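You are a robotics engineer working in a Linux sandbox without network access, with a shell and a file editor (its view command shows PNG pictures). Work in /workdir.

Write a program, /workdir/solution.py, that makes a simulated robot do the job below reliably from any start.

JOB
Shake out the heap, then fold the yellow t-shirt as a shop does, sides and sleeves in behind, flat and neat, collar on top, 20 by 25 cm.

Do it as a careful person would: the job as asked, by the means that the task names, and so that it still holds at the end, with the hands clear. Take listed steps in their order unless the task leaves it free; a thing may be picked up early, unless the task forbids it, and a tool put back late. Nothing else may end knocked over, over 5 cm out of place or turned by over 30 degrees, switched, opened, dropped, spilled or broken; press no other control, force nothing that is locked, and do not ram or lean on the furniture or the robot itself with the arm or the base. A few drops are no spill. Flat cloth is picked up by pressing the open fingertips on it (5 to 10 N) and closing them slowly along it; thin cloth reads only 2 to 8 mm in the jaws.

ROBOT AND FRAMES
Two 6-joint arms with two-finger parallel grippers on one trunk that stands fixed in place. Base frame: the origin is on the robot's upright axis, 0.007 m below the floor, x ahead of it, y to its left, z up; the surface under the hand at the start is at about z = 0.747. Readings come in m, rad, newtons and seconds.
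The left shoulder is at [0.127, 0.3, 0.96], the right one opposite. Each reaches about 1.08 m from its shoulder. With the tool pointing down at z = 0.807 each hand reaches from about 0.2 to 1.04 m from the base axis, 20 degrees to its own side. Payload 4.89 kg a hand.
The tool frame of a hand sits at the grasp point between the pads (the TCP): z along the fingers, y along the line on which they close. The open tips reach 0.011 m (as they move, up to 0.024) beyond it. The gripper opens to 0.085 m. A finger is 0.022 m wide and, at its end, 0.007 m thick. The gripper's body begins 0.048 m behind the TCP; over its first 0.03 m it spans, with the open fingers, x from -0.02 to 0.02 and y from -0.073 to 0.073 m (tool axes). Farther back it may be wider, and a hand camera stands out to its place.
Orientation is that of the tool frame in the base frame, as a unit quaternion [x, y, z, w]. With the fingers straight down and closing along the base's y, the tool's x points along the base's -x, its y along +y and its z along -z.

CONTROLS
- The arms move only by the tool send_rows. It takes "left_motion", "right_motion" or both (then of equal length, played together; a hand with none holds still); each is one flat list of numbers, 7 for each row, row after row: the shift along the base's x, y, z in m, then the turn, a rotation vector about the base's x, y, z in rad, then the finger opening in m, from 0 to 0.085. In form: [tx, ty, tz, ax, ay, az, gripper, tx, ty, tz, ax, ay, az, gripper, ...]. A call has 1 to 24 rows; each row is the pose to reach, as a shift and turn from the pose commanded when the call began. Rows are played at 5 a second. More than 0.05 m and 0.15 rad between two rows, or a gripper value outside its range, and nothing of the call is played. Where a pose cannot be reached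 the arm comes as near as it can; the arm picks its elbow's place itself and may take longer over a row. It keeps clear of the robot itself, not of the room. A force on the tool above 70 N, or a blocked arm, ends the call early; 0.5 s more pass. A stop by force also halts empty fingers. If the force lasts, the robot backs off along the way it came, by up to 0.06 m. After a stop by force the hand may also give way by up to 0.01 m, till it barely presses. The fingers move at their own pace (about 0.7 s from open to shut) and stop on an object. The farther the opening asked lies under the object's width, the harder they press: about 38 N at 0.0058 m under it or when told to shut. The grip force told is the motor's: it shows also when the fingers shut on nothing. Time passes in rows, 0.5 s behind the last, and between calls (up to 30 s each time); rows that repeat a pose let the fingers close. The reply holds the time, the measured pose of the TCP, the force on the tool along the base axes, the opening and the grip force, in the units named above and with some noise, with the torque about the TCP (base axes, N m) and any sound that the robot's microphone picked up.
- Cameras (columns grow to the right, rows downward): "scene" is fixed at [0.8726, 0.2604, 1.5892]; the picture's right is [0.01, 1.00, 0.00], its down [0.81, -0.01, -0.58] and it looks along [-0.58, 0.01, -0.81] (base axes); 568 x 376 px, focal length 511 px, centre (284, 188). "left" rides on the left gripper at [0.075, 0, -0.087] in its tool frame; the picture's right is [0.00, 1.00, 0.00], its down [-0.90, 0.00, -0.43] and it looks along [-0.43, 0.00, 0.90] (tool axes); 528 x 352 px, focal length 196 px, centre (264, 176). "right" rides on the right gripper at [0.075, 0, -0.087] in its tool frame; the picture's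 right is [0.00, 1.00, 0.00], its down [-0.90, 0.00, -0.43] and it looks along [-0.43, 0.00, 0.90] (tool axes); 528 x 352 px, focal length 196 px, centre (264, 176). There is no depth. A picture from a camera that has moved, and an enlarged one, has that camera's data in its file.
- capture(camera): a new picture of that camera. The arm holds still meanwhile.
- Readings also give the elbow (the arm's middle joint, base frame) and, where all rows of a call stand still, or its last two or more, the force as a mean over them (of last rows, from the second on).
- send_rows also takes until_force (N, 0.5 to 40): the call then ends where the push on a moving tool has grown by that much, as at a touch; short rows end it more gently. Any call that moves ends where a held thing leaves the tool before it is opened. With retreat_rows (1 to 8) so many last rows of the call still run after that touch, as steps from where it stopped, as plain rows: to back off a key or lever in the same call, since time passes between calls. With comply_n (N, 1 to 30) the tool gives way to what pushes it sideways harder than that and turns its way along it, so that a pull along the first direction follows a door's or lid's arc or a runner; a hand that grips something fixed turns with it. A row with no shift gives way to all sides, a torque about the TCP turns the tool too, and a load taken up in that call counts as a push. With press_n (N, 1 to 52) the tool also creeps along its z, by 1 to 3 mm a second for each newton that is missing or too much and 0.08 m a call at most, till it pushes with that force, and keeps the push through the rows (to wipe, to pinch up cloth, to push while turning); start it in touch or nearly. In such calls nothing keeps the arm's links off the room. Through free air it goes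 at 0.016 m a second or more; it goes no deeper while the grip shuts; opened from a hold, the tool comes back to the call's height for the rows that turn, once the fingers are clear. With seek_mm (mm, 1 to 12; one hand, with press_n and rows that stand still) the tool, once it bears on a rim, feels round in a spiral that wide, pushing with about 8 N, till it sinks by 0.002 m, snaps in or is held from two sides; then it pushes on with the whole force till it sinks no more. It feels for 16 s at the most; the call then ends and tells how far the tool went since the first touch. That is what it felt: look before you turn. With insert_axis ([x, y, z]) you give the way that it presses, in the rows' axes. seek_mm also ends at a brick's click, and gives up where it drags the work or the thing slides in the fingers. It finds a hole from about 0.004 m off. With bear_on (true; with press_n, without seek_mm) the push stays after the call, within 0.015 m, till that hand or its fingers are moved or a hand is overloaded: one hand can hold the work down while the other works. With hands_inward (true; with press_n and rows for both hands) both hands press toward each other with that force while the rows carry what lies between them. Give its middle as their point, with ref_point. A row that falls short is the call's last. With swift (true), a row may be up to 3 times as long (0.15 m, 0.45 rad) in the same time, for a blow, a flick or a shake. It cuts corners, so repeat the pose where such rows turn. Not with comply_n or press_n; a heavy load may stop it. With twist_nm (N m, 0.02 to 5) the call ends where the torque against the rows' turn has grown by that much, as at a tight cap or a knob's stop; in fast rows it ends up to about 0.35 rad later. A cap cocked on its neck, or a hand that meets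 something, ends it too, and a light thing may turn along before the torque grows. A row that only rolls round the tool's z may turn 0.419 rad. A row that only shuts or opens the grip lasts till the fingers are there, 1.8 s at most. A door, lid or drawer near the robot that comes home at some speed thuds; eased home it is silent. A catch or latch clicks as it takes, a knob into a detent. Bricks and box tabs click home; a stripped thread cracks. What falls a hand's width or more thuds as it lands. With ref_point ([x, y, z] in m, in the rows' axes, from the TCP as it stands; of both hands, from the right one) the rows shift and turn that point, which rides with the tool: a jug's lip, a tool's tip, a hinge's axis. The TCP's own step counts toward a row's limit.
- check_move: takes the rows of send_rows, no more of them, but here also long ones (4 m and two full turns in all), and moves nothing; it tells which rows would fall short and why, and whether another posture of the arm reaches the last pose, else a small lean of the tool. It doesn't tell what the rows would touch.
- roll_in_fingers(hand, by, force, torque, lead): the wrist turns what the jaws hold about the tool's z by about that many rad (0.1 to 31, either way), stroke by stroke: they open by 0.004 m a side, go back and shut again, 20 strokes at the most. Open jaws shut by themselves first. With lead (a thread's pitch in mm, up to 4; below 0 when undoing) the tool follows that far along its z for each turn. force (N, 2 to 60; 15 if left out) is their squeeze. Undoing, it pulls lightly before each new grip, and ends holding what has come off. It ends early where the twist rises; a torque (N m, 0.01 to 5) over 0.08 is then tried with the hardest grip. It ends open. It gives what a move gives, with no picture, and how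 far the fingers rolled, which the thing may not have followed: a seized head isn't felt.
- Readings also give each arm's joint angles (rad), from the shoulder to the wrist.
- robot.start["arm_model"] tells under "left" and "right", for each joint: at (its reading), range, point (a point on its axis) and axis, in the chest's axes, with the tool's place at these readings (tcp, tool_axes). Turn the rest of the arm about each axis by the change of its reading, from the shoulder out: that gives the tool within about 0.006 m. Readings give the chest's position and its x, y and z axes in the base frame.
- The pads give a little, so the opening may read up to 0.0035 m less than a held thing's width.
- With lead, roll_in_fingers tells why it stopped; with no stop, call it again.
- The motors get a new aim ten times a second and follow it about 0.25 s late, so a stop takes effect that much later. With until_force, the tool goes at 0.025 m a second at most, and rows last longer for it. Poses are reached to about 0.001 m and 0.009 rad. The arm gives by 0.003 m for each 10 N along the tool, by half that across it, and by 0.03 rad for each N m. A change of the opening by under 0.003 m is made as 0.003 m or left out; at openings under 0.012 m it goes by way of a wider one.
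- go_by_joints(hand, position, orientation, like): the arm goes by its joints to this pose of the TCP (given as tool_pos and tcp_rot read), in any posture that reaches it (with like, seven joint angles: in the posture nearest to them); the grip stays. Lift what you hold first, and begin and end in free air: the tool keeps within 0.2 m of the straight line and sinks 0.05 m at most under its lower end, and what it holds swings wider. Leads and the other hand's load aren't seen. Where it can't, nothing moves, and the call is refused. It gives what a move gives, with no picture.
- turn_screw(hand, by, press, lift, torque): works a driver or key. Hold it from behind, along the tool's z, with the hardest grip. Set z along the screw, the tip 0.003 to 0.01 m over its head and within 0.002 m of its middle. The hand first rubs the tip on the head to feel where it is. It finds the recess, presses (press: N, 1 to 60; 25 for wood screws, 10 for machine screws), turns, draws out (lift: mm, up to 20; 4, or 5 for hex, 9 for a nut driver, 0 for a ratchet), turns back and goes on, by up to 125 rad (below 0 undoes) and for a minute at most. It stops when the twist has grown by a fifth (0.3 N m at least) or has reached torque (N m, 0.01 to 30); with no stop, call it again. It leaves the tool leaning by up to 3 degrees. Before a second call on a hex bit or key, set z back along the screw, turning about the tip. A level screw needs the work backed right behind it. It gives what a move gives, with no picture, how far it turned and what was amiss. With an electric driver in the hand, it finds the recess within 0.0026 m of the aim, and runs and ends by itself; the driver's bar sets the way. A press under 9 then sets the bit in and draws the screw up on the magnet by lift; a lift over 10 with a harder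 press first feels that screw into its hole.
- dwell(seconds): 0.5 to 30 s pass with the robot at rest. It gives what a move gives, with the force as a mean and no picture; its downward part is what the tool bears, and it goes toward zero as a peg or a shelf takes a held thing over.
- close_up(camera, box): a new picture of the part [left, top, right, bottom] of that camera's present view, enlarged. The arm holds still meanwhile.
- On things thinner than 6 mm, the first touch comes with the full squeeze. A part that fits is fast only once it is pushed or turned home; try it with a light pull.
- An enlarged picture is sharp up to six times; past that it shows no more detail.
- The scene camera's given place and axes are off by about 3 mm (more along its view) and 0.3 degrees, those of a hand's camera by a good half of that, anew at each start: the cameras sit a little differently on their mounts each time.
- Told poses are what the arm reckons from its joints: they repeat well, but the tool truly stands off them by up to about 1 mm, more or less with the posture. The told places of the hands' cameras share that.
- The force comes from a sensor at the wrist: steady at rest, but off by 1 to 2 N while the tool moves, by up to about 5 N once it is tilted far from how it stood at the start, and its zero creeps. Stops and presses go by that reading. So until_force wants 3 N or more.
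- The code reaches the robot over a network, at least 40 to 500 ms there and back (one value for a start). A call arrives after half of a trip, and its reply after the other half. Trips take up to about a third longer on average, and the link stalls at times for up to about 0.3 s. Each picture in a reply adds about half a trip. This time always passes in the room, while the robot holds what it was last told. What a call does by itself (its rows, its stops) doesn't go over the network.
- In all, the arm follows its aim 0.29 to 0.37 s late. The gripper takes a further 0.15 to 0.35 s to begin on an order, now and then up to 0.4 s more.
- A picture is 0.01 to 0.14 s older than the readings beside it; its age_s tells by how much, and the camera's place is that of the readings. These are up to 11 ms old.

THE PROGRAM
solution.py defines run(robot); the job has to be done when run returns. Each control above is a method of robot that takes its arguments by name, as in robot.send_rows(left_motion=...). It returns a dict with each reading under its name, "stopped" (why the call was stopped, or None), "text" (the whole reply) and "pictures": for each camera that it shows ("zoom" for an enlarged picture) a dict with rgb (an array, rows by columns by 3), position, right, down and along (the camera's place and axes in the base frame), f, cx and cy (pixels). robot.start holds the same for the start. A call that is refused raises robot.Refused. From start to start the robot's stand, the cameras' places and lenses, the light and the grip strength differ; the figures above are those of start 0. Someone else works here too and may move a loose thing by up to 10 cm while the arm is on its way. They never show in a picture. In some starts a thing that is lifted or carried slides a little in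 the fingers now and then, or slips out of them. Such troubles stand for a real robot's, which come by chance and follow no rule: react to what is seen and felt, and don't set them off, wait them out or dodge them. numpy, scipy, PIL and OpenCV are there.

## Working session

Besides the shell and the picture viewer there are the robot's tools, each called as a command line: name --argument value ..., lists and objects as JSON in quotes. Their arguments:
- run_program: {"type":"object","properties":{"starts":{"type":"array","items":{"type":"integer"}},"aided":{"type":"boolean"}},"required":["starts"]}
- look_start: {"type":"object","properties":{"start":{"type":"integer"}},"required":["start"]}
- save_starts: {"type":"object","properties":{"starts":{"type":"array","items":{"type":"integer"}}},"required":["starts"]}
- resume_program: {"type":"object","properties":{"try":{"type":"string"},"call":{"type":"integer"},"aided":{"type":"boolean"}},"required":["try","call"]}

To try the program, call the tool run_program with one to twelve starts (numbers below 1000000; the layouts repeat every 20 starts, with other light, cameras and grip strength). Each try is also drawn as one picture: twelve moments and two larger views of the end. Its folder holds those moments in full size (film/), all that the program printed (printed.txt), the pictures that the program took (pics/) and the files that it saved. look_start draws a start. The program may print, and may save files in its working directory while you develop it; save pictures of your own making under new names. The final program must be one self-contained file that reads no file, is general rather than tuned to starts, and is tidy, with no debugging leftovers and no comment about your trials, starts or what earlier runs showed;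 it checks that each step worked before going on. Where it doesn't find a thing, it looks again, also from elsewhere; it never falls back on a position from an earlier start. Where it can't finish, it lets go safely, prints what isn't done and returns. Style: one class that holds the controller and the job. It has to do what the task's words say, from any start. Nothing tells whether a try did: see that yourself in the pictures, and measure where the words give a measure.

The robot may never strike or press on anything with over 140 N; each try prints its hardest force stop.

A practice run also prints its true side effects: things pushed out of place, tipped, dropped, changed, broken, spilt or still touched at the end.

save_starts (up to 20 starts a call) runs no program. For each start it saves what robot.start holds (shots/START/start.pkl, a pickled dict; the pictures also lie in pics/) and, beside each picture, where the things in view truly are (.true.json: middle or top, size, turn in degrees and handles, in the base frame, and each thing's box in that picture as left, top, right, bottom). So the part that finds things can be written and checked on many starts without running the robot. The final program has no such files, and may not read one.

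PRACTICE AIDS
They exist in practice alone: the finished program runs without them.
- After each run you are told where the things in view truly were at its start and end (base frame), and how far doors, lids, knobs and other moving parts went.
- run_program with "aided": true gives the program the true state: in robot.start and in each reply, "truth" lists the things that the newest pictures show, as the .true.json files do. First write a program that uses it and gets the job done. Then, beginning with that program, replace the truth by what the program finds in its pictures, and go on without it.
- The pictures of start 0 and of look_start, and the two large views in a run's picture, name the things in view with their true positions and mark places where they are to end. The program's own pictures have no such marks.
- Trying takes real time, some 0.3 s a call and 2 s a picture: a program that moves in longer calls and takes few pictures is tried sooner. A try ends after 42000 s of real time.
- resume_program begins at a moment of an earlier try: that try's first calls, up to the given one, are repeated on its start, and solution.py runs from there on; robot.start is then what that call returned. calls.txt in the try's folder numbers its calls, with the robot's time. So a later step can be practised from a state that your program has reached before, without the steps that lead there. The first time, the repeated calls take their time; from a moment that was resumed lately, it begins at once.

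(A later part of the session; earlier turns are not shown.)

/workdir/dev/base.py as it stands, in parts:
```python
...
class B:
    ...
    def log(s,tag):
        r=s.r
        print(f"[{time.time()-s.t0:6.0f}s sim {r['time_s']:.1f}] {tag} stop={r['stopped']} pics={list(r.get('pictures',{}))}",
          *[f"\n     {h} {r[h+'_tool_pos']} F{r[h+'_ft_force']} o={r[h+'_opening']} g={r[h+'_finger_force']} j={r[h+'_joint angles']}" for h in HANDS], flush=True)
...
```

View /workdir/dev/o.png

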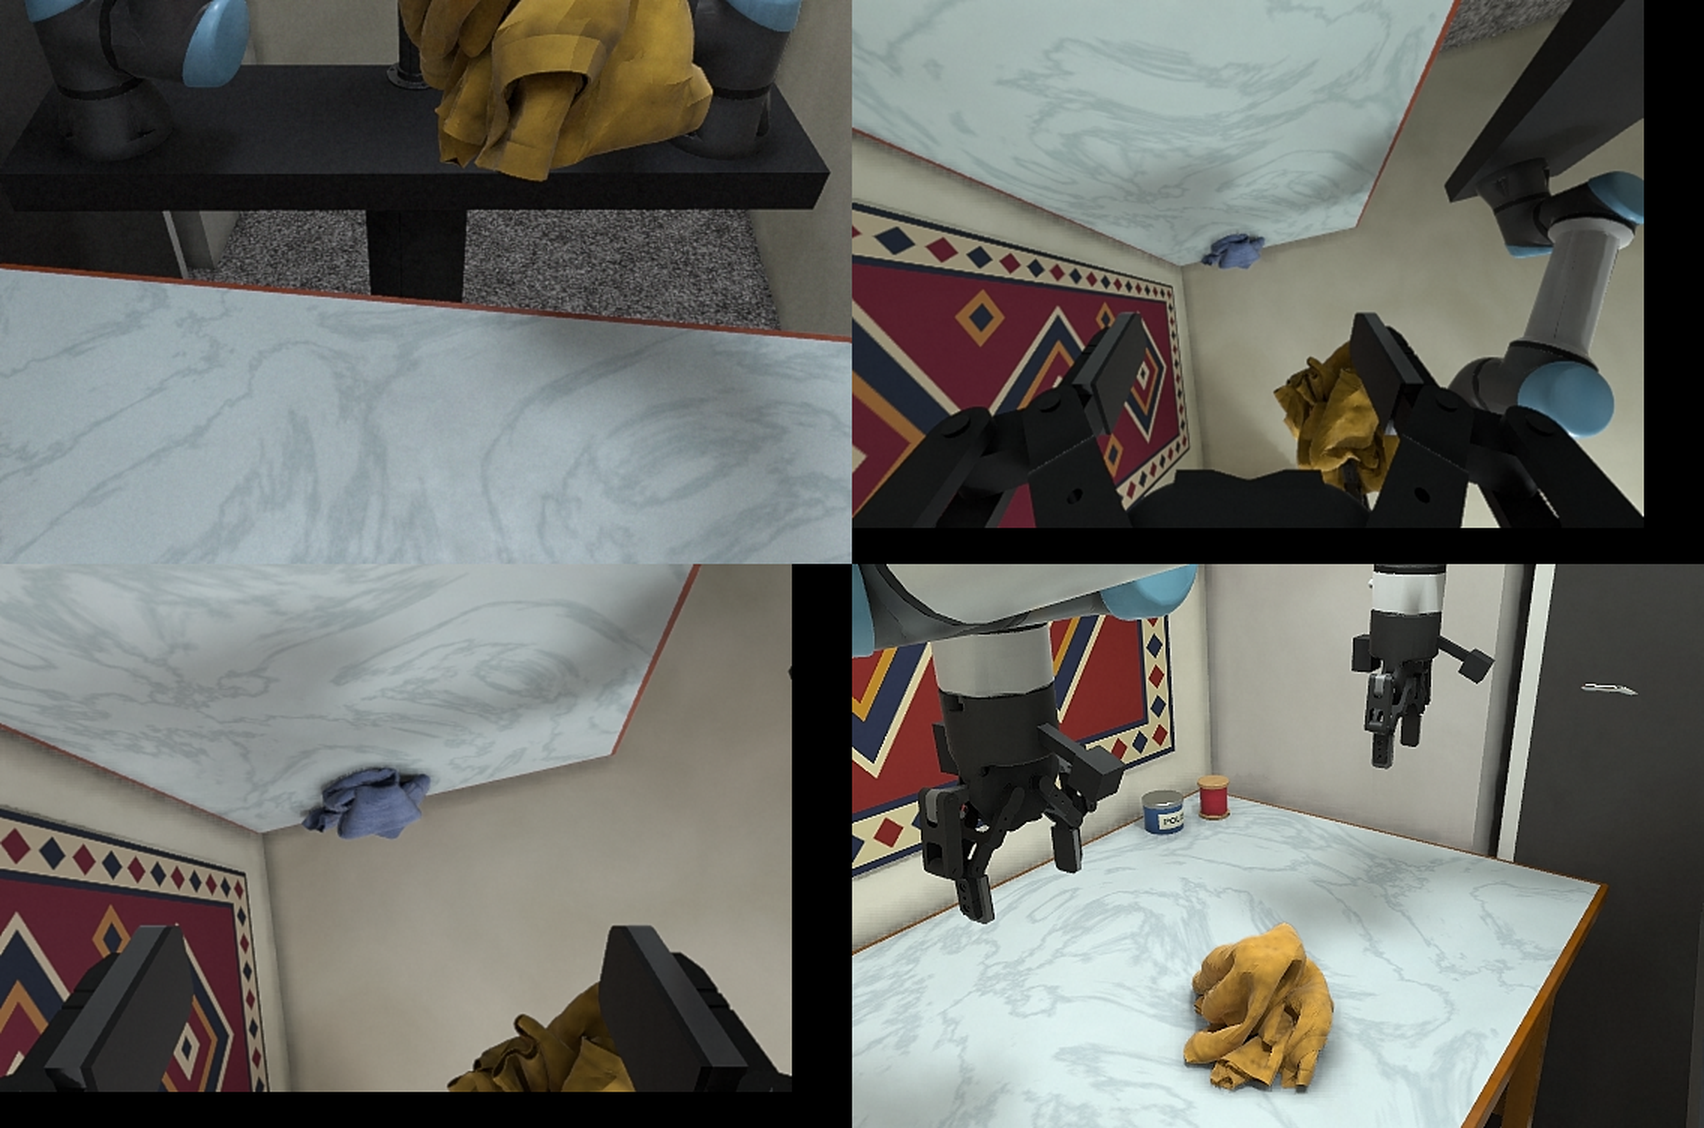

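run_program --starts '[0,1,2,4,5,6,7,10,11,12,13,14]' --aided true

```text
start 0: the program ran to its end; ended at 3 s after 3 calls; force stops 0; side effects: none; picture: runs/004_start0/film.png
truly, at the start (base frame, m): yellow t-shirt middle [0.533, 0.166, 0.782], its own corners (two of the hem, then the upper outer ends) [[0.452, 0.164, 0.748], [0.526, 0.188, 0.748], [0.557, 0.069, 0.748], [0.467, 0.234, 0.75]], the middle of its top edge [0.628, 0.12, 0.748], 17% lying open; blue jeans middle [0.706, 0.759, 0.781], its own corners (two of the hem, then the upper outer ends) [[0.871, 0.826, 0.77], [0.725, 0.861, 0.773], [0.618, 0.852, 0.749], [0.679, 0.76, 0.753]], the middle of its top edge [0.62, 0.769, 0.748], 24% lying open
truly, at the end (base frame, m): yellow t-shirt middle [0.533, 0.166, 0.782], its own corners (two of the hem, then the upper outer ends) [[0.452, 0.164, 0.748], [0.526, 0.188, 0.748], [0.557, 0.069, 0.748], [0.467, 0.234, 0.75]], the middle of its top edge [0.628, 0.12, 0.748], 17% lying open
1799034578.9899359
[     3s sim 2.9] above stop=None pics=[] 
     left [0.3997, 0.2699, 1.3596] F[-0.7, -0.2, -0.4] o=0.0851 g=0.0 j=[0.054, -0.257, 0.0, 1.241, 1.103, 1.581, 0.058] 
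     right [0.3998, -0.0702, 1.3598] F[0.5, 0.1, -0.9] o=0.0851 g=0.0 j=[0.553, 0.033, 0.0, 0.988, 1.124, 1.632, 0.55]
   truth {'name': 'yellow t-shirt', 'centre': [0.533, 0.166, 0.782], 'corners': [[0.512, 0.064, 0.753], [0.636, 0.108, 0.756], [0.565, 0.253, 0.757], [0.42, 0.225, 0.751]], 'top_z': 0.874, 'own_corners': [[0.452, 0.164, 0.748], [0.526, 0.188, 0.748], [0.557, 0.069, 0.748], [0.467, 0.234, 0.75]], 'lies_open': 0.17, 'neck': [0.628, 0.12, 0.748]}
   truth {'name': 'yellow t-shirt', 'centre': [0.533, 0.166, 0.782], 'corners': [[0.512, 0.064, 0.753], [0.636, 0.108, 0.756], [0.565, 0.253, 0.757], [0.42, 0.225, 0.751]], 'top_z': 0.874, 'own_corners': [[0.452, 0.164, 0.748], [0.526, 0.188, 0.748], [0.557, 0.069, 0.748], [0.467, 0.234, 0.75]], 'lies_open': 0.17, 'neck': [0.628, 0.12, 0.748]}
[     4s sim 2.9] x stop=None pics=[] 
     left [0.3997, 0.2699, 1.3596] F[-0.7, -0.2, -0.4] o=0.0851 g=0.0 j=[0.054, -0.257, 0.0, 1.241, 1.103, 1.581, 0.058] 
     right [0.3998, -0.0702, 1.3598] F[0.5, 0.1, -0.9] o=0.0851 g=0.0 j=[0.553, 0.033, 0.0, 0.988, 1.124, 1.632, 0.55]
1799034582.530897

start 1: the program ran to its end; ended at 3 s after 3 calls; force stops 0; side effects: none; picture: runs/004_start1/film.png
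truly, at the start (base frame, m): yellow t-shirt middle [0.539, 0.138, 0.776], its own corners (two of the hem, then the upper outer ends) [[0.62, 0.14, 0.742], [0.546, 0.115, 0.742], [0.515, 0.234, 0.741], [0.605, 0.07, 0.743]], the middle of its top edge [0.444, 0.183, 0.742], 17% lying open
truly, at the end (base frame, m): yellow t-shirt middle [0.539, 0.138, 0.776], its own corners (two of the hem, then the upper outer ends) [[0.62, 0.14, 0.742], [0.546, 0.115, 0.742], [0.515, 0.234, 0.741], [0.605, 0.07, 0.743]], the middle of its top edge [0.444, 0.183, 0.742], 17% lying open
1799034555.4289677
[     2s sim 2.5] above stop=None pics=[] 
     left [0.3996, 0.2525, 1.3596] F[0.4, 0.1, -0.5] o=0.0851 g=0.0 j=[0.11, -0.236, 0.0, 1.225, 1.107, 1.588, 0.112] 
     right [0.3998, -0.0873, 1.3599] F[0.9, -0.6, -0.9] o=0.0851 g=0.0 j=[0.522, 0.002, 0.0, 1.021, 1.127, 1.632, 0.518]
   truth {'name': 'yellow t-shirt', 'centre': [0.539, 0.138, 0.776], 'corners': [[0.507, 0.05, 0.751], [0.652, 0.079, 0.744], [0.559, 0.24, 0.747], [0.437, 0.196, 0.75]], 'top_z': 0.868, 'own_corners': [[0.62, 0.14, 0.742], [0.546, 0.115, 0.742], [0.515, 0.234, 0.741], [0.605, 0.07, 0.743]], 'lies_open': 0.17, 'neck': [0.444, 0.183, 0.742]}
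   truth {'name': 'yellow t-shirt', 'centre': [0.539, 0.138, 0.776], 'corners': [[0.507, 0.05, 0.751], [0.652, 0.079, 0.744], [0.559, 0.24, 0.747], [0.437, 0.196, 0.75]], 'top_z': 0.868, 'own_corners': [[0.62, 0.14, 0.742], [0.546, 0.115, 0.742], [0.515, 0.234, 0.741], [0.605, 0.07, 0.743]], 'lies_open': 0.17, 'neck': [0.444, 0.183, 0.742]}
[     3s sim 2.5] x stop=None pics=[] 
     left [0.3996, 0.2525, 1.3596] F[0.4, 0.1, -0.5] o=0.0851 g=0.0 j=[0.11, -0.236, 0.0, 1.225, 1.107, 1.588, 0.112] 
     right [0.3998, -0.0873, 1.3599] F[0.9, -0.6, -0.9] o=0.0851 g=0.0 j=[0.522, 0.002, 0.0, 1.021, 1.127, 1.632, 0.518]
1799034558.8317857

start 2: the program ran to its end; ended at 3 s after 3 calls; force stops 0; side effects: none; picture: runs/004_start2/film.png
truly, at the start (base frame, m): yellow t-shirt middle [0.679, -0.053, 0.774], its own corners (two of the hem, then the upper outer ends) [[0.758, -0.067, 0.741], [0.681, -0.076, 0.74], [0.674, 0.046, 0.74], [0.73, -0.133, 0.742]], the middle of its top edge [0.595, 0.011, 0.741], 17% lying open
truly, at the end (base frame, m): yellow t-shirt middle [0.679, -0.053, 0.774], its own corners (two of the hem, then the upper outer ends) [[0.758, -0.067, 0.741], [0.681, -0.076, 0.74], [0.674, 0.046, 0.74], [0.73, -0.133, 0.742]], the middle of its top edge [0.595, 0.011, 0.741], 17% lying open
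1799034560.7799244
[     2s sim 2.9] above stop=None pics=[] 
     left [0.3995, 0.1385, 1.3601] F[-0.3, 0.4, 0.0] o=0.0852 g=0.0 j=[0.41, -0.084, 0.0, 1.103, 1.129, 1.618, 0.41] 
     right [0.3996, -0.2019, 1.3603] F[-0.7, 0.7, 0.4] o=0.0852 g=0.0 j=[0.253, -0.176, 0.0, 1.182, 1.121, 1.604, 0.253]
   truth {'name': 'yellow t-shirt', 'centre': [0.679, -0.053, 0.774], 'corners': [[0.63, -0.132, 0.749], [0.778, -0.133, 0.743], [0.719, 0.043, 0.745], [0.59, 0.024, 0.749]], 'top_z': 0.867, 'own_corners': [[0.758, -0.067, 0.741], [0.681, -0.076, 0.74], [0.674, 0.046, 0.74], [0.73, -0.133, 0.742]], 'lies_open': 0.17, 'neck': [0.595, 0.011, 0.741]}
   truth {'name': 'yellow t-shirt', 'centre': [0.679, -0.053, 0.774], 'corners': [[0.63, -0.132, 0.749], [0.778, -0.133, 0.743], [0.719, 0.043, 0.745], [0.59, 0.024, 0.749]], 'top_z': 0.867, 'own_corners': [[0.758, -0.067, 0.741], [0.681, -0.076, 0.74], [0.674, 0.046, 0.74], [0.73, -0.133, 0.742]], 'lies_open': 0.17, 'neck': [0.595, 0.011, 0.741]}
[     4s sim 2.9] x stop=None pics=[] 
     left [0.3995, 0.1385, 1.3601] F[-0.3, 0.4, 0.0] o=0.0852 g=0.0 j=[0.41, -0.084, 0.0, 1.103, 1.129, 1.618, 0.41] 
     right [0.3996, -0.2019, 1.3603] F[-0.7, 0.7, 0.4] o=0.0852 g=0.0 j=[0.253, -0.176, 0.0, 1.182, 1.121, 1.604, 0.253]
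1799034564.354544

start 4: the program ran to its end; ended at 2 s after 3 calls; force stops 0; side effects: none; picture: runs/004_start4/film.png
truly, at the start (base frame, m): yellow t-shirt middle [0.546, -0.26, 0.771], its own corners (two of the hem, then the upper outer ends) [[0.624, -0.28, 0.737], [0.546, -0.283, 0.737], [0.548, -0.16, 0.737], [0.591, -0.343, 0.738]], the middle of its top edge [0.466, -0.191, 0.737], 17% lying open
truly, at the end (base frame, m): yellow t-shirt middle [0.546, -0.26, 0.771], its own corners (two of the hem, then the upper outer ends) [[0.624, -0.28, 0.737], [0.546, -0.283, 0.737], [0.548, -0.16, 0.737], [0.591, -0.343, 0.738]], the middle of its top edge [0.466, -0.191, 0.737], 17% lying open
1799034552.6839817
[     2s sim 2.1] above stop=None pics=[] 
     left [0.4001, 0.0137, 1.3597] F[1.1, -0.1, -0.6] o=0.0851 g=0.1 j=[0.653, 0.15, 0.0, 0.855, 1.1, 1.644, 0.649] 
     right [0.3995, -0.3261, 1.3604] F[-0.1, -0.3, -0.4] o=0.0851 g=0.2 j=[-0.133, -0.304, 0.0, 1.269, 1.087, 1.555, -0.129]
   truth {'name': 'yellow t-shirt', 'centre': [0.546, -0.26, 0.771], 'corners': [[0.491, -0.336, 0.746], [0.639, -0.347, 0.739], [0.592, -0.167, 0.742], [0.462, -0.177, 0.745]], 'top_z': 0.863, 'own_corners': [[0.624, -0.28, 0.737], [0.546, -0.283, 0.737], [0.548, -0.16, 0.737], [0.591, -0.343, 0.738]], 'lies_open': 0.17, 'neck': [0.466, -0.191, 0.737]}
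   truth {'name': 'yellow t-shirt', 'centre': [0.546, -0.26, 0.771], 'corners': [[0.491, -0.336, 0.746], [0.639, -0.347, 0.739], [0.592, -0.167, 0.742], [0.462, -0.177, 0.745]], 'top_z': 0.863, 'own_corners': [[0.624, -0.28, 0.737], [0.546, -0.283, 0.737], [0.548, -0.16, 0.737], [0.591, -0.343, 0.738]], 'lies_open': 0.17, 'neck': [0.466, -0.191, 0.737]}
[     3s sim 2.1] x stop=None pics=[] 
     left [0.4001, 0.0137, 1.3597] F[1.1, -0.1, -0.6] o=0.0851 g=0.1 j=[0.653, 0.15, 0.0, 0.855, 1.1, 1.644, 0.649] 
     right [0.3995, -0.3261, 1.3604] F[-0.1, -0.3, -0.4] o=0.0851 g=0.2 j=[-0.133, -0.304, 0.0, 1.269, 1.087, 1.555, -0.129]
1799034555.5698466

start 5: the program ran to its end; ended at 3 s after 3 calls; force stops 0; side effects: none; picture: runs/004_start5/film.png
truly, at the start (base frame, m): yellow t-shirt middle [0.58, -0.225, 0.77], its own corners (two of the hem, then the upper outer ends) [[0.532, -0.226, 0.74], [0.526, -0.266, 0.74], [0.557, -0.331, 0.739], [0.515, -0.153, 0.74]], the middle of its top edge [0.643, -0.304, 0.74], 17% lying open
truly, at the end (base frame, m): yellow t-shirt middle [0.58, -0.225, 0.77], its own corners (two of the hem, then the upper outer ends) [[0.532, -0.226, 0.74], [0.526, -0.266, 0.74], [0.557, -0.331, 0.739], [0.515, -0.153, 0.74]], the middle of its top edge [0.643, -0.304, 0.74], 17% lying open
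1799034539.2273386
[     2s sim 2.4] above stop=None pics=[] 
     left [0.3999, 0.0354, 1.3601] F[-0.3, 0.9, 0.2] o=0.0853 g=0.1 j=[0.618, 0.101, 0.0, 0.911, 1.114, 1.641, 0.613] 
     right [0.4002, -0.3053, 1.3596] F[-0.1, 0.3, -0.7] o=0.0853 g=0.1 j=[-0.065, -0.288, 0.0, 1.262, 1.094, 1.562, -0.061]
   truth {'name': 'yellow t-shirt', 'centre': [0.58, -0.225, 0.77], 'corners': [[0.551, -0.343, 0.743], [0.658, -0.314, 0.74], [0.638, -0.165, 0.774], [0.468, -0.165, 0.74]], 'top_z': 0.832, 'own_corners': [[0.532, -0.226, 0.74], [0.526, -0.266, 0.74], [0.557, -0.331, 0.739], [0.515, -0.153, 0.74]], 'lies_open': 0.17, 'neck': [0.643, -0.304, 0.74]}
   truth {'name': 'yellow t-shirt', 'centre': [0.58, -0.225, 0.77], 'corners': [[0.551, -0.343, 0.743], [0.658, -0.314, 0.74], [0.638, -0.165, 0.774], [0.468, -0.165, 0.74]], 'top_z': 0.832, 'own_corners': [[0.532, -0.226, 0.74], [0.526, -0.266, 0.74], [0.557, -0.331, 0.739], [0.515, -0.153, 0.74]], 'lies_open': 0.17, 'neck': [0.643, -0.304, 0.74]}
[     4s sim 2.4] x stop=None pics=[] 
     left [0.3999, 0.0354, 1.3601] F[-0.3, 0.9, 0.2] o=0.0853 g=0.1 j=[0.618, 0.101, 0.0, 0.911, 1.114, 1.641, 0.613] 
     right [0.4002, -0.3053, 1.3596] F[-0.1, 0.3, -0.7] o=0.0853 g=0.1 j=[-0.065, -0.288, 0.0, 1.262, 1.094, 1.562, -0.061]
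1799034543.0605145

start 6: the program ran to its end; ended at 4 s after 3 calls; force stops 0; side effects: none; picture: runs/004_start6/film.png
truly, at the start (base frame, m): yellow t-shirt middle [0.59, -0.222, 0.783], its own corners (two of the hem, then the upper outer ends) [[0.592, -0.251, 0.748], [0.506, -0.221, 0.751], [0.548, -0.231, 0.767], [0.546, -0.316, 0.757]], the middle of its top edge [0.591, -0.14, 0.794], 17% lying open
truly, at the end (base frame, m): yellow t-shirt middle [0.59, -0.222, 0.783], its own corners (two of the hem, then the upper outer ends) [[0.592, -0.251, 0.748], [0.506, -0.221, 0.751], [0.548, -0.231, 0.767], [0.546, -0.316, 0.757]], the middle of its top edge [0.591, -0.14, 0.794], 17% lying open
1799034612.427646
[     2s sim 2.6] above stop=None pics=[] 
     left [0.4, 0.0368, 1.3597] F[0.1, 0.2, -0.6] o=0.0852 g=0.1 j=[0.614, 0.101, 0.0, 0.913, 1.112, 1.639, 0.609] 
     right [0.3997, -0.3033, 1.3603] F[0.6, 0.2, 0.0] o=0.0852 g=0.1 j=[-0.054, -0.286, 0.0, 1.258, 1.094, 1.567, -0.051]
   truth {'name': 'yellow t-shirt', 'centre': [0.59, -0.222, 0.783], 'corners': [[0.591, -0.334, 0.75], [0.658, -0.15, 0.762], [0.535, -0.106, 0.759], [0.504, -0.275, 0.763]], 'top_z': 0.865, 'own_corners': [[0.592, -0.251, 0.748], [0.506, -0.221, 0.751], [0.548, -0.231, 0.767], [0.546, -0.316, 0.757]], 'lies_open': 0.17, 'neck': [0.591, -0.14, 0.794]}
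   truth {'name': 'yellow t-shirt', 'centre': [0.59, -0.222, 0.783], 'corners': [[0.591, -0.334, 0.75], [0.658, -0.15, 0.762], [0.535, -0.106, 0.759], [0.504, -0.275, 0.763]], 'top_z': 0.865, 'own_corners': [[0.592, -0.251, 0.748], [0.506, -0.221, 0.751], [0.548, -0.231, 0.767], [0.546, -0.316, 0.757]], 'lies_open': 0.17, 'neck': [0.591, -0.14, 0.794]}
[     3s sim 2.6] x stop=None pics=[] 
     left [0.4, 0.0368, 1.3597] F[0.1, 0.2, -0.6] o=0.0852 g=0.1 j=[0.614, 0.101, 0.0, 0.913, 1.112, 1.639, 0.609] 
     right [0.3997, -0.3033, 1.3603] F[0.6, 0.2, 0.0] o=0.0852 g=0.1 j=[-0.054, -0.286, 0.0, 1.258, 1.094, 1.567, -0.051]
1799034615.7195642

start 7: the program ran to its end; ended at 3 s after 3 calls; force stops 0; side effects: none; picture: runs/004_start7/film.png
truly, at the start (base frame, m): yellow t-shirt middle [0.533, 0.211, 0.781], its own corners (two of the hem, then the upper outer ends) [[0.453, 0.202, 0.747], [0.525, 0.233, 0.747], [0.566, 0.117, 0.747], [0.461, 0.273, 0.748]], the middle of its top edge [0.632, 0.174, 0.747], 17% lying open
truly, at the end (base frame, m): yellow t-shirt middle [0.533, 0.211, 0.781], its own corners (two of the hem, then the upper outer ends) [[0.453, 0.202, 0.747], [0.525, 0.233, 0.747], [0.566, 0.117, 0.747], [0.461, 0.273, 0.748]], the middle of its top edge [0.632, 0.174, 0.747], 17% lying open
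1799034584.4257092
[     2s sim 2.5] above stop=None pics=[] 
     left [0.4001, 0.2972, 1.3593] F[0.4, -0.3, -0.6] o=0.0852 g=0.1 j=[-0.035, -0.279, 0.0, 1.255, 1.094, 1.567, -0.031] 
     right [0.4001, -0.0429, 1.3598] F[0.2, 0.4, -0.3] o=0.0852 g=0.1 j=[0.602, 0.086, 0.0, 0.929, 1.117, 1.637, 0.599]
   truth {'name': 'yellow t-shirt', 'centre': [0.533, 0.211, 0.781], 'corners': [[0.522, 0.108, 0.752], [0.641, 0.163, 0.755], [0.557, 0.301, 0.756], [0.415, 0.26, 0.75]], 'top_z': 0.873, 'own_corners': [[0.453, 0.202, 0.747], [0.525, 0.233, 0.747], [0.566, 0.117, 0.747], [0.461, 0.273, 0.748]], 'lies_open': 0.17, 'neck': [0.632, 0.174, 0.747]}
   truth {'name': 'yellow t-shirt', 'centre': [0.533, 0.211, 0.781], 'corners': [[0.522, 0.108, 0.752], [0.641, 0.163, 0.755], [0.557, 0.301, 0.756], [0.415, 0.26, 0.75]], 'top_z': 0.873, 'own_corners': [[0.453, 0.202, 0.747], [0.525, 0.233, 0.747], [0.566, 0.117, 0.747], [0.461, 0.273, 0.748]], 'lies_open': 0.17, 'neck': [0.632, 0.174, 0.747]}
[     3s sim 2.5] x stop=None pics=[] 
     left [0.4001, 0.2972, 1.3593] F[0.4, -0.3, -0.6] o=0.0852 g=0.1 j=[-0.035, -0.279, 0.0, 1.255, 1.094, 1.567, -0.031] 
     right [0.4001, -0.0429, 1.3598] F[0.2, 0.4, -0.3] o=0.0852 g=0.1 j=[0.602, 0.086, 0.0, 0.929, 1.117, 1.637, 0.599]
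1799034587.3093748

start 10: the program ran to its end; ended at 4 s after 3 calls; force stops 0; side effects: none; picture: runs/004_start10/film.png
truly, at the start (base frame, m): yellow t-shirt middle [0.554, -0.184, 0.783], its own corners (two of the hem, then the upper outer ends) [[0.475, -0.163, 0.747], [0.564, -0.167, 0.746], [0.604, -0.177, 0.746], [0.6, -0.112, 0.746]], the middle of its top edge [0.646, -0.205, 0.751], 16% lying open; blue jeans middle [0.858, 0.353, 0.779], its own corners (two of the hem, then the upper outer ends) [[1.034, 0.38, 0.769], [0.899, 0.448, 0.771], [0.793, 0.464, 0.747], [0.831, 0.36, 0.751]], the middle of its top edge [0.776, 0.382, 0.746], 24% lying open
truly, at the end (base frame, m): yellow t-shirt middle [0.554, -0.184, 0.783], its own corners (two of the hem, then the upper outer ends) [[0.475, -0.163, 0.747], [0.564, -0.167, 0.746], [0.604, -0.177, 0.746], [0.6, -0.112, 0.746]], the middle of its top edge [0.646, -0.205, 0.751], 16% lying open
1799034538.4937387
[     2s sim 2.6] above stop=None pics=[] 
     left [0.4004, 0.0596, 1.3597] F[0.6, -0.1, -0.3] o=0.0851 g=0.1 j=[0.576, 0.054, 0.0, 0.963, 1.121, 1.641, 0.574] 
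     right [0.4, -0.2808, 1.36] F[1.2, 0.0, -0.8] o=0.0851 g=0.0 j=[0.019, -0.267, 0.0, 1.248, 1.103, 1.574, 0.021]
   truth {'name': 'yellow t-shirt', 'centre': [0.554, -0.184, 0.783], 'corners': [[0.5, -0.278, 0.747], [0.658, -0.223, 0.757], [0.622, -0.078, 0.779], [0.469, -0.147, 0.763]], 'top_z': 0.861, 'own_corners': [[0.475, -0.163, 0.747], [0.564, -0.167, 0.746], [0.604, -0.177, 0.746], [0.6, -0.112, 0.746]], 'lies_open': 0.16, 'neck': [0.646, -0.205, 0.751]}
   truth {'name': 'yellow t-shirt', 'centre': [0.554, -0.184, 0.783], 'corners': [[0.5, -0.278, 0.747], [0.658, -0.223, 0.757], [0.622, -0.078, 0.779], [0.469, -0.147, 0.763]], 'top_z': 0.861, 'own_corners': [[0.475, -0.163, 0.747], [0.564, -0.167, 0.746], [0.604, -0.177, 0.746], [0.6, -0.112, 0.746]], 'lies_open': 0.16, 'neck': [0.646, -0.205, 0.751]}
[     4s sim 2.6] x stop=None pics=[] 
     left [0.4004, 0.0596, 1.3597] F[0.6, -0.1, -0.3] o=0.0851 g=0.1 j=[0.576, 0.054, 0.0, 0.963, 1.121, 1.641, 0.574] 
     right [0.4, -0.2808, 1.36] F[1.2, 0.0, -0.8] o=0.0851 g=0.0 j=[0.019, -0.267, 0.0, 1.248, 1.103, 1.574, 0.021]
1799034542.5454621

start 11: the program ran to its end; ended at 4 s after 3 calls; force stops 0; side effects: none; picture: runs/004_start11/film.png
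truly, at the start (base frame, m): yellow t-shirt middle [0.464, 0.102, 0.772], its own corners (two of the hem, then the upper outer ends) [[0.383, 0.107, 0.738], [0.459, 0.125, 0.738], [0.479, 0.003, 0.737], [0.404, 0.175, 0.739]], the middle of its top edge [0.554, 0.048, 0.738], 17% lying open; blue jeans middle [0.687, 0.678, 0.771], its own corners (two of the hem, then the upper outer ends) [[0.857, 0.731, 0.76], [0.713, 0.779, 0.762], [0.606, 0.779, 0.739], [0.659, 0.681, 0.743]], the middle of its top edge [0.601, 0.695, 0.738], 24% lying open
truly, at the end (base frame, m): yellow t-shirt middle [0.464, 0.102, 0.772], its own corners (two of the hem, then the upper outer ends) [[0.383, 0.107, 0.738], [0.459, 0.125, 0.738], [0.479, 0.003, 0.737], [0.404, 0.175, 0.739]], the middle of its top edge [0.554, 0.048, 0.738], 17% lying open
1799034599.3463018
[     2s sim 2.5] above stop=None pics=[] 
     left [0.3996, 0.2315, 1.3594] F[0.0, -0.2, -0.1] o=0.0851 g=0.0 j=[0.168, -0.215, 0.0, 1.211, 1.114, 1.59, 0.169] 
     right [0.3992, -0.1088, 1.3595] F[0.4, -0.9, -1.4] o=0.0851 g=0.1 j=[0.476, -0.037, 0.0, 1.059, 1.129, 1.623, 0.475]
   truth {'name': 'yellow t-shirt', 'centre': [0.464, 0.102, 0.772], 'corners': [[0.434, 0.002, 0.743], [0.561, 0.035, 0.746], [0.503, 0.186, 0.747], [0.356, 0.171, 0.74]], 'top_z': 0.864, 'own_corners': [[0.383, 0.107, 0.738], [0.459, 0.125, 0.738], [0.479, 0.003, 0.737], [0.404, 0.175, 0.739]], 'lies_open': 0.17, 'neck': [0.554, 0.048, 0.738]}
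   truth {'name': 'yellow t-shirt', 'centre': [0.464, 0.102, 0.772], 'corners': [[0.434, 0.002, 0.743], [0.561, 0.035, 0.746], [0.503, 0.186, 0.747], [0.356, 0.171, 0.74]], 'top_z': 0.864, 'own_corners': [[0.383, 0.107, 0.738], [0.459, 0.125, 0.738], [0.479, 0.003, 0.737], [0.404, 0.175, 0.739]], 'lies_open': 0.17, 'neck': [0.554, 0.048, 0.738]}
[     4s sim 2.5] x stop=None pics=[] 
     left [0.3996, 0.2315, 1.3594] F[0.0, -0.2, -0.1] o=0.0851 g=0.0 j=[0.168, -0.215, 0.0, 1.211, 1.114, 1.59, 0.169] 
     right [0.3992, -0.1088, 1.3595] F[0.4, -0.9, -1.4] o=0.0851 g=0.1 j=[0.476, -0.037, 0.0, 1.059, 1.129, 1.623, 0.475]
1799034602.9507053

start 12: the program ran to its end; ended at 3 s after 3 calls; force stops 0; side effects: none; picture: runs/004_start12/film.png
truly, at the start (base frame, m): yellow t-shirt middle [0.461, 0.102, 0.766], its own corners (two of the hem, then the upper outer ends) [[0.541, 0.096, 0.733], [0.465, 0.079, 0.732], [0.446, 0.2, 0.732], [0.519, 0.028, 0.734]], the middle of its top edge [0.37, 0.157, 0.732], 17% lying open; blue jeans middle [0.708, 0.695, 0.765], its own corners (two of the hem, then the upper outer ends) [[0.879, 0.746, 0.755], [0.736, 0.795, 0.757], [0.629, 0.797, 0.733], [0.681, 0.699, 0.737]], the middle of its top edge [0.623, 0.713, 0.732], 24% lying open; tin of metal polish middle [0.93, -0.299, 0.761], turned -91.0 degrees
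truly, at the end (base frame, m): yellow t-shirt middle [0.461, 0.102, 0.766], its own corners (two of the hem, then the upper outer ends) [[0.541, 0.096, 0.733], [0.465, 0.079, 0.732], [0.446, 0.2, 0.732], [0.519, 0.028, 0.734]], the middle of its top edge [0.37, 0.157, 0.732], 17% lying open
1799034589.126756
[     2s sim 2.7] above stop=None pics=[] 
     left [0.4006, 0.2315, 1.3597] F[0.1, 0.6, -0.1] o=0.0851 g=0.1 j=[0.168, -0.211, 0.0, 1.208, 1.112, 1.592, 0.169] 
     right [0.3997, -0.1088, 1.3593] F[0.1, -0.6, 0.0] o=0.0851 g=0.0 j=[0.476, -0.037, 0.0, 1.059, 1.129, 1.625, 0.473]
   truth {'name': 'yellow t-shirt', 'centre': [0.461, 0.102, 0.766], 'corners': [[0.42, 0.018, 0.741], [0.567, 0.032, 0.735], [0.491, 0.201, 0.737], [0.364, 0.17, 0.741]], 'top_z': 0.859, 'own_corners': [[0.541, 0.096, 0.733], [0.465, 0.079, 0.732], [0.446, 0.2, 0.732], [0.519, 0.028, 0.734]], 'lies_open': 0.17, 'neck': [0.37, 0.157, 0.732]}
   truth {'name': 'yellow t-shirt', 'centre': [0.461, 0.102, 0.766], 'corners': [[0.42, 0.018, 0.741], [0.567, 0.032, 0.735], [0.491, 0.201, 0.737], [0.364, 0.17, 0.741]], 'top_z': 0.859, 'own_corners': [[0.541, 0.096, 0.733], [0.465, 0.079, 0.732], [0.446, 0.2, 0.732], [0.519, 0.028, 0.734]], 'lies_open': 0.17, 'neck': [0.37, 0.157, 0.732]}
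[     3s sim 2.7] x stop=None pics=[] 
     left [0.4006, 0.2315, 1.3597] F[0.1, 0.6, -0.1] o=0.0851 g=0.1 j=[0.168, -0.211, 0.0, 1.208, 1.112, 1.592, 0.169] 
     right [0.3997, -0.1088, 1.3593] F[0.1, -0.6, 0.0] o=0.0851 g=0.0 j=[0.476, -0.037, 0.0, 1.059, 1.129, 1.625, 0.473]
1799034592.287966

start 13: the program ran to its end; ended at 3 s after 3 calls; force stops 0; side effects: none; picture: runs/004_start13/film.png
truly, at the start (base frame, m): yellow t-shirt middle [0.558, 0.23, 0.775], its own corners (two of the hem, then the upper outer ends) [[0.524, 0.297, 0.747], [0.523, 0.201, 0.742], [0.597, 0.125, 0.742], [0.48, 0.314, 0.742]], the middle of its top edge [0.547, 0.299, 0.742], 17% lying open
truly, at the end (base frame, m): yellow t-shirt middle [0.558, 0.23, 0.775], its own corners (two of the hem, then the upper outer ends) [[0.524, 0.297, 0.747], [0.523, 0.201, 0.742], [0.597, 0.125, 0.742], [0.48, 0.314, 0.742]], the middle of its top edge [0.547, 0.299, 0.742], 17% lying open
1799034584.7081447
[     2s sim 2.4] above stop=None pics=[] 
     left [0.3999, 0.3081, 1.3598] F[0.5, 0.4, -0.9] o=0.0851 g=0.0 j=[-0.068, -0.29, 0.0, 1.262, 1.094, 1.566, -0.072] 
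     right [0.3995, -0.0326, 1.3602] F[0.1, -0.1, -0.3] o=0.0851 g=0.1 j=[0.623, 0.11, 0.0, 0.899, 1.105, 1.642, 0.62]
   truth {'name': 'yellow t-shirt', 'centre': [0.558, 0.23, 0.775], 'corners': [[0.52, 0.145, 0.751], [0.631, 0.155, 0.763], [0.569, 0.364, 0.742], [0.461, 0.316, 0.749]], 'top_z': 0.844, 'own_corners': [[0.524, 0.297, 0.747], [0.523, 0.201, 0.742], [0.597, 0.125, 0.742], [0.48, 0.314, 0.742]], 'lies_open': 0.17, 'neck': [0.547, 0.299, 0.742]}
   truth {'name': 'yellow t-shirt', 'centre': [0.558, 0.23, 0.775], 'corners': [[0.52, 0.145, 0.751], [0.631, 0.155, 0.763], [0.569, 0.364, 0.742], [0.461, 0.316, 0.749]], 'top_z': 0.844, 'own_corners': [[0.524, 0.297, 0.747], [0.523, 0.201, 0.742], [0.597, 0.125, 0.742], [0.48, 0.314, 0.742]], 'lies_open': 0.17, 'neck': [0.547, 0.299, 0.742]}
[     3s sim 2.4] x stop=None pics=[] 
     left [0.3999, 0.3081, 1.3598] F[0.5, 0.4, -0.9] o=0.0851 g=0.0 j=[-0.068, -0.29, 0.0, 1.262, 1.094, 1.566, -0.072] 
     right [0.3995, -0.0326, 1.3602] F[0.1, -0.1, -0.3] o=0.0851 g=0.1 j=[0.623, 0.11, 0.0, 0.899, 1.105, 1.642, 0.62]
1799034587.5712824

start 14: the program ran to its end; ended at 3 s after 3 calls; force stops 0; side effects: none; picture: runs/004_start14/film.png
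truly, at the start (base frame, m): yellow t-shirt middle [0.603, -0.017, 0.766], its own corners (two of the hem, then the upper outer ends) [[0.683, -0.028, 0.732], [0.606, -0.04, 0.732], [0.594, 0.083, 0.732], [0.657, -0.094, 0.733]], the middle of its top edge [0.516, 0.044, 0.732], 17% lying open
truly, at the end (base frame, m): yellow t-shirt middle [0.603, -0.017, 0.766], its own corners (two of the hem, then the upper outer ends) [[0.683, -0.028, 0.732], [0.606, -0.04, 0.732], [0.594, 0.083, 0.732], [0.657, -0.094, 0.733]], the middle of its top edge [0.516, 0.044, 0.732], 17% lying open
1799034575.7881906
[     2s sim 2.8] above stop=None pics=[] 
     left [0.3998, 0.1603, 1.3599] F[-0.5, 0.1, -0.7] o=0.0851 g=0.0 j=[0.361, -0.119, 0.0, 1.133, 1.127, 1.616, 0.36] 
     right [0.3995, -0.1802, 1.3596] F[0.6, 0.0, -0.5] o=0.0851 g=0.1 j=[0.312, -0.147, 0.0, 1.157, 1.124, 1.611, 0.312]
   truth {'name': 'yellow t-shirt', 'centre': [0.603, -0.017, 0.766], 'corners': [[0.557, -0.098, 0.741], [0.705, -0.093, 0.734], [0.639, 0.081, 0.737], [0.511, 0.057, 0.74]], 'top_z': 0.858, 'own_corners': [[0.683, -0.028, 0.732], [0.606, -0.04, 0.732], [0.594, 0.083, 0.732], [0.657, -0.094, 0.733]], 'lies_open': 0.17, 'neck': [0.516, 0.044, 0.732]}
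   truth {'name': 'yellow t-shirt', 'centre': [0.603, -0.017, 0.766], 'corners': [[0.557, -0.098, 0.741], [0.705, -0.093, 0.734], [0.639, 0.081, 0.737], [0.511, 0.057, 0.74]], 'top_z': 0.858, 'own_corners': [[0.683, -0.028, 0.732], [0.606, -0.04, 0.732], [0.594, 0.083, 0.732], [0.657, -0.094, 0.733]], 'lies_open': 0.17, 'neck': [0.516, 0.044, 0.732]}
[     3s sim 2.8] x stop=None pics=[] 
     left [0.3998, 0.1603, 1.3599] F[-0.5, 0.1, -0.7] o=0.0851 g=0.0 j=[0.361, -0.119, 0.0, 1.133, 1.127, 1.616, 0.36] 
     right [0.3995, -0.1802, 1.3596] F[0.6, 0.0, -0.5] o=0.0851 g=0.1 j=[0.312, -0.147, 0.0, 1.157, 1.124, 1.611, 0.312]
1799034578.808345
```

```bash
cd /workdir; head -30 dev/load.txt | cut -c1-70; python3 -c "
from PIL import Image
M=Image.new('RGB',(528*4,352*4))
for k,i in enumerate([0,2,4,5,10,11,13,14]):
    import glob
    a=Image.open(glob.glob(f'runs/004_start{i}/pics/00[1-9]_left.png')[0]); b=Image.open(glob.glob(f'runs/004_start{i}/pics/00[1-9]_right.png')[0])
    M.paste(a,((k%2)*1056+528,(k//2)*352)); M.paste(b,((k%2)*1056,(k//2)*352))
M.resize((1584,1056),Image.LANCZOS).save('dev/o.png')"
```

```text
03:48:18 0.00 0.00 0.00 4/130 1181 cpu 2085 0 747 343863 69 0 18 341 0
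03:48:23 0.00 0.00 0.00 2/127 1190 cpu 2088 0 751 344855 69 0 18 346 0
03:48:28 0.00 0.00 0.00 2/127 1194 cpu 2090 0 753 345850 69 0 18 350 0
03:48:33 0.00 0.00 0.00 1/127 1198 cpu 2092 0 755 346846 69 0 18 355 0
03:48:38 0.00 0.00 0.00 1/127 1202 cpu 2094 0 757 347842 69 0 18 359 0
03:48:43 0.00 0.00 0.00 1/127 1206 cpu 2097 0 758 348838 69 0 18 362 0
03:48:48 0.00 0.00 0.00 2/127 1210 cpu 2098 0 760 349835 69 0 18 364 0
03:48:53 0.00 0.00 0.00 1/127 1214 cpu 2100 0 762 350832 69 0 18 368 0
03:48:58 0.00 0.00 0.00 3/131 1226 cpu 2126 0 784 351712 87 0 26 418 0
03:49:03 0.32 0.07 0.02 2/129 1238 cpu 2189 0 818 352549 92 0 28 481 0
03:49:08 0.29 0.06 0.02 1/130 1250 cpu 2191 0 826 353526 92 0 28 496 0
03:49:13 0.27 0.06 0.02 1/131 1278 cpu 2230 0 849 354441 93 0 30 522 0
03:49:18 0.25 0.06 0.02 3/132 1290 cpu 2281 0 867 355353 93 0 31 542 0
03:49:23 0.31 0.08 0.03 2/132 1314 cpu 2330 0 890 356250 93 0 32 575 0
03:49:28 0.28 0.08 0.02 2/128 1330 cpu 2345 0 901 357220 93 0 32 580 0
03:49:33 0.26 0.07 0.02 2/127 1346 cpu 2349 0 905 358211 93 0 33 583 0
03:49:38 0.24 0.07 0.02 3/131 1358 cpu 2381 0 917 359163 93 0 33 588 0
03:49:43 0.30 0.09 0.03 3/131 1372 cpu 2430 0 928 360100 93 0 34 592 0
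03:49:48 0.44 0.12 0.04 2/131 1416 cpu 2514 0 953 360992 93 0 35 593 0
03:49:53 0.48 0.14 0.05 2/130 1452 cpu 2564 0 969 361923 93 0 35 596 0
03:49:58 0.44 0.13 0.04 1/129 1468 cpu 2567 0 980 362896 94 0 35 611 0
03:50:03 0.57 0.16 0.06 1/130 1480 cpu 2615 0 993 363812 94 0 37 636 0
03:50:08 0.52 0.16 0.06 1/129 1496 cpu 2617 0 1006 364771 94 0 37 667 
03:50:13 0.48 0.16 0.05 1/133 1508 cpu 2654 0 1022 365694 94 0 37 696 
03:50:18 0.44 0.16 0.05 1/130 1512 cpu 2668 0 1027 366669 94 0 38 703 
03:50:23 0.41 0.15 0.05 2/133 1572 cpu 2787 0 1061 367481 96 0 42 735 
03:50:28 0.45 0.17 0.06 3/131 1621 cpu 2987 0 1161 368105 97 0 48 807 
03:50:33 0.42 0.16 0.06 1/129 1645 cpu 2990 0 1169 369090 97 0 49 815 
03:50:38 0.38 0.16 0.06 2/129 1649 cpu 2992 0 1172 370083 97 0 49 819 
03:50:43 0.35 0.16 0.06 2/129 1653 cpu 2994 0 1174 371077 97 0 49 824 
```

View /workdir/dev/o.png

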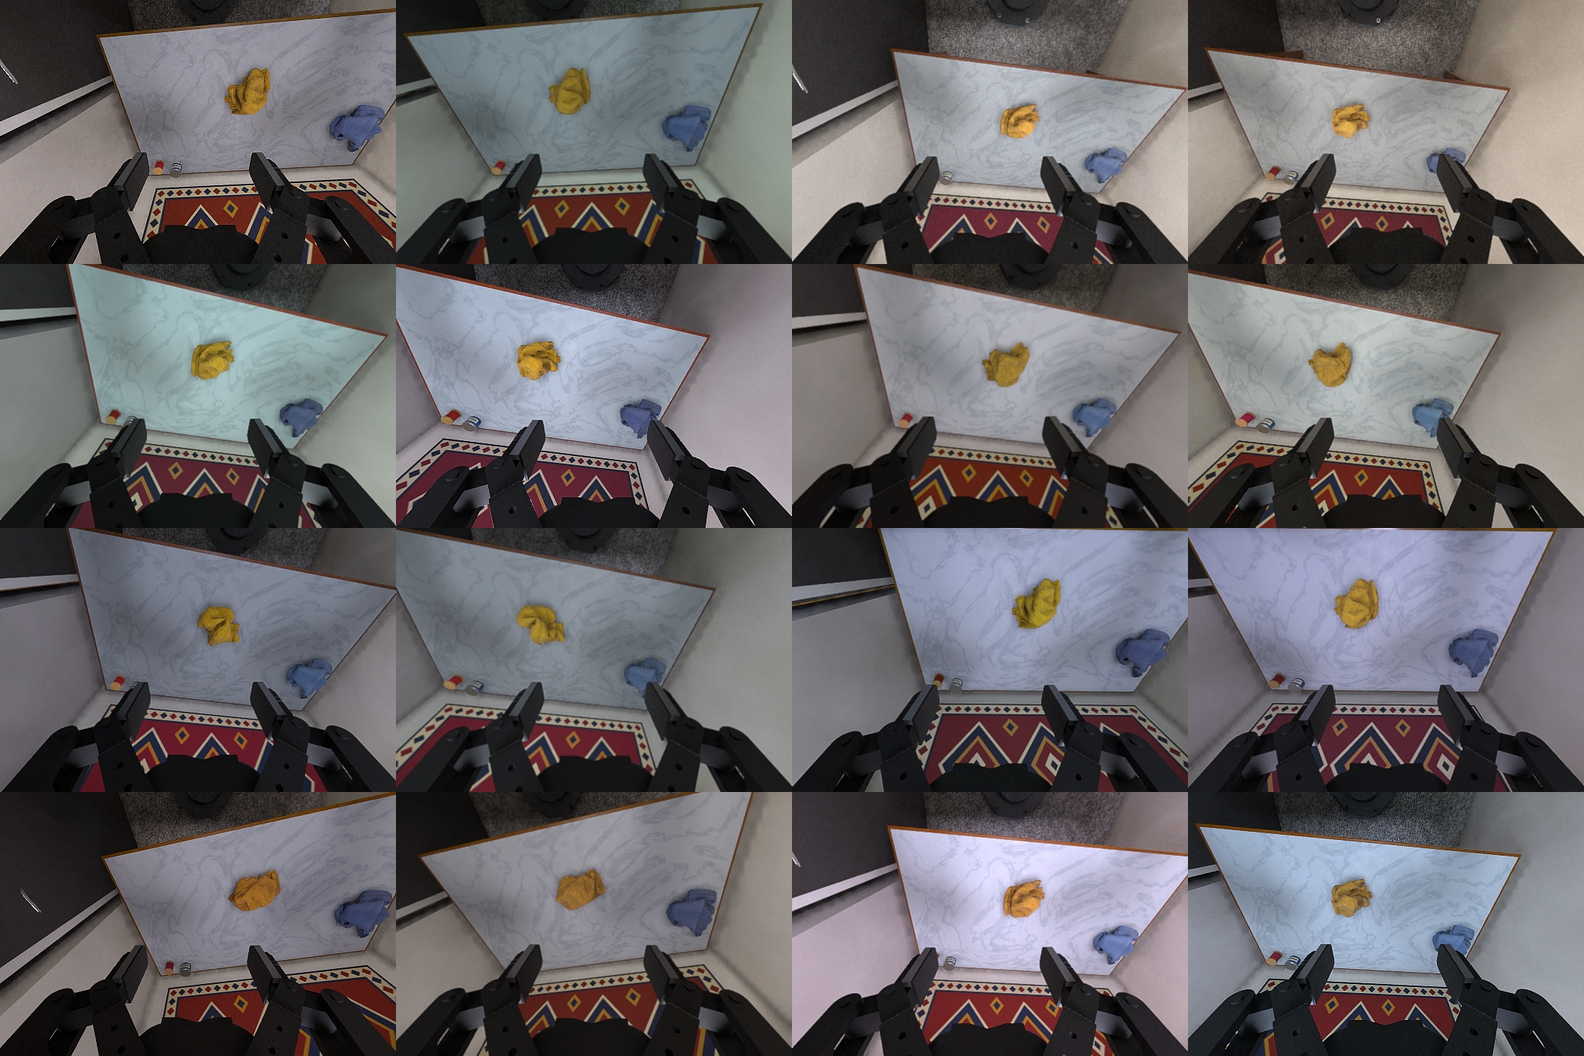

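```bash
cd /workdir; cat > dev/t_table.py <<'E'
import pickle, numpy as np, cv2, glob, time
from PIL import Image
def project(pic, pts):
    d = pts - pic["position"]
    depth = np.maximum(d @ pic["along"], 1e-3)
    return (pic["cx"] + pic["f"] * (d @ pic["right"]) / depth, pic["cy"] + pic["f"] * (d @ pic["down"]) / depth)
def sample(pic, img, pts):
    u,v=project(pic,pts); h,w=img.shape[:2]
    ok=(u>=0)&(v>=0)&(u<=w-1)&(v<=h-1)
    return cv2.remap(img,(u-0.0).astype('f4'),(v-0.0).astype('f4'),cv2.INTER_LINEAR),ok,u,v
def rim_map(pic):
    rgb=cv2.GaussianBlur(pic['rgb'].astype('f4'),(0,0),0.7)+8
    red=np.log(rgb[...,0]/rgb[...,2])
    k=np.ones((9,9),np.uint8)
    return cv2.morphologyEx(red,cv2.MORPH_TOPHAT,k)
def find(pics,z):
    s=0.004
    xs=np.arange(0.0,1.35,s); ys=np.arange(-1.15,1.15,s)
    X,Y=np.meshgrid(xs,ys,indexing='ij')
    rims=[rim_map(p) for p in pics]
    best=None
    def profiles(yaw):
        c,sn=np.cos(yaw),np.sin(yaw)
        P=np.stack([c*X-sn*Y,sn*X+c*Y,np.full_like(X,z)],-1)
        E=[]
        for p,r in zip(pics,rims):
            e,ok,u,v=sample(p,r,P); e=np.minimum(e,0.3); e[~ok]=np.nan; E.append(e)
        e=np.nan_to_num(np.fmin(*E))
        return e
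    for yaw in np.radians(np.arange(-20,20.1,1.0)):
        e=profiles(yaw); a=e.sum(1)[xs<0.6]
        if best is None or a.max()>best[0]: best=(a.max(),yaw)
    y0=best[1]
    for yaw in y0+np.radians(np.arange(-0.75,0.8,0.25)):
        e=profiles(yaw); a=e.sum(1)[xs<0.6]
        if a.max()>best[0]: best=(a.max(),yaw)
    yaw=best[1]; e=profiles(yaw)
    i=np.argmax(e.sum(1)[xs<0.6]); near=xs[i]
    b=np.percentile(e[i:i+int(0.6/s)],40,axis=0)
    l=ys[np.argmax(b*(ys>0.2))]; r=ys[np.argmax(b*(ys<-0.2))]
    a=np.percentile(e[:,(ys>r)&(ys<l)],50,axis=1)
    return yaw,near,l,r,e,a,xs
if __name__=='__main__':
    T=[]
    for i in [0,1,2,4,5,6,7,10,11,12,13,14]:
        pics=[pickle.load(open(f'runs/004_start{i}/{h}.pkl','rb')) for h in ('left','right')]
        import json
        z=min(c[2] for c in json.load(open(f'shots/{i}/pics/000_left.true.json'))['things'][0]['own_corners'])-0.001
        t=time.time(); yaw,near,l,r,e,a,xs=find(pics,z)
        far=xs[np.argmax(a*(xs>near+0.5))]
        print(i,z,round(np.degrees(yaw),2),round(near,3),round(l,3),round(r,3),'w',round(l-r,3),'d',round(far-near,3),'c',round((l+r)/2,3),round(time.time()-t,2))
        T.append((e[::-1,::-1]/0.3*255).astype('u1'))
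    Image.fromarray(np.vstack([np.hstack(T[k:k+3]) for k in (0,3,6,9)])).save('dev/o.png')
E
python3 dev/t_table.py
```

```text
0 0.747 4.25 0.268 0.854 -0.494 w 1.348 d 0.98 c 0.18 0.64
1 0.74 4.25 0.288 0.846 -0.502 w 1.348 d 1.036 c 0.172 0.44
2 0.739 -7.25 0.42 0.786 -0.562 w 1.348 d 0.828 c 0.112 0.51
4 0.736 -11.0 0.328 0.598 -0.746 w 1.344 d 0.808 c -0.074 0.46
5 0.738 -9.75 0.328 0.606 -0.742 w 1.348 d 0.984 c -0.068 0.58
6 0.747 -8.75 0.364 0.634 -0.714 w 1.348 d 0.832 c -0.04 0.45
7 0.746 9.5 0.284 0.854 -0.494 w 1.348 d 0.98 c 0.18 0.48
10 0.745 -9.0 0.3 0.634 -0.714 w 1.348 d 0.976 c -0.04 0.42
11 0.736 0.0 0.196 0.838 -0.514 w 1.352 d 0.808 c 0.162 0.51
12 0.731 -1.0 0.204 0.858 -0.486 w 1.344 d 1.124 c 0.186 0.54
13 0.741 10.25 0.316 0.826 -0.518 w 1.344 d 0.804 c 0.154 0.45
14 0.731 -4.75 0.348 0.782 -0.566 w 1.348 d 0.808 c 0.108 0.41
```

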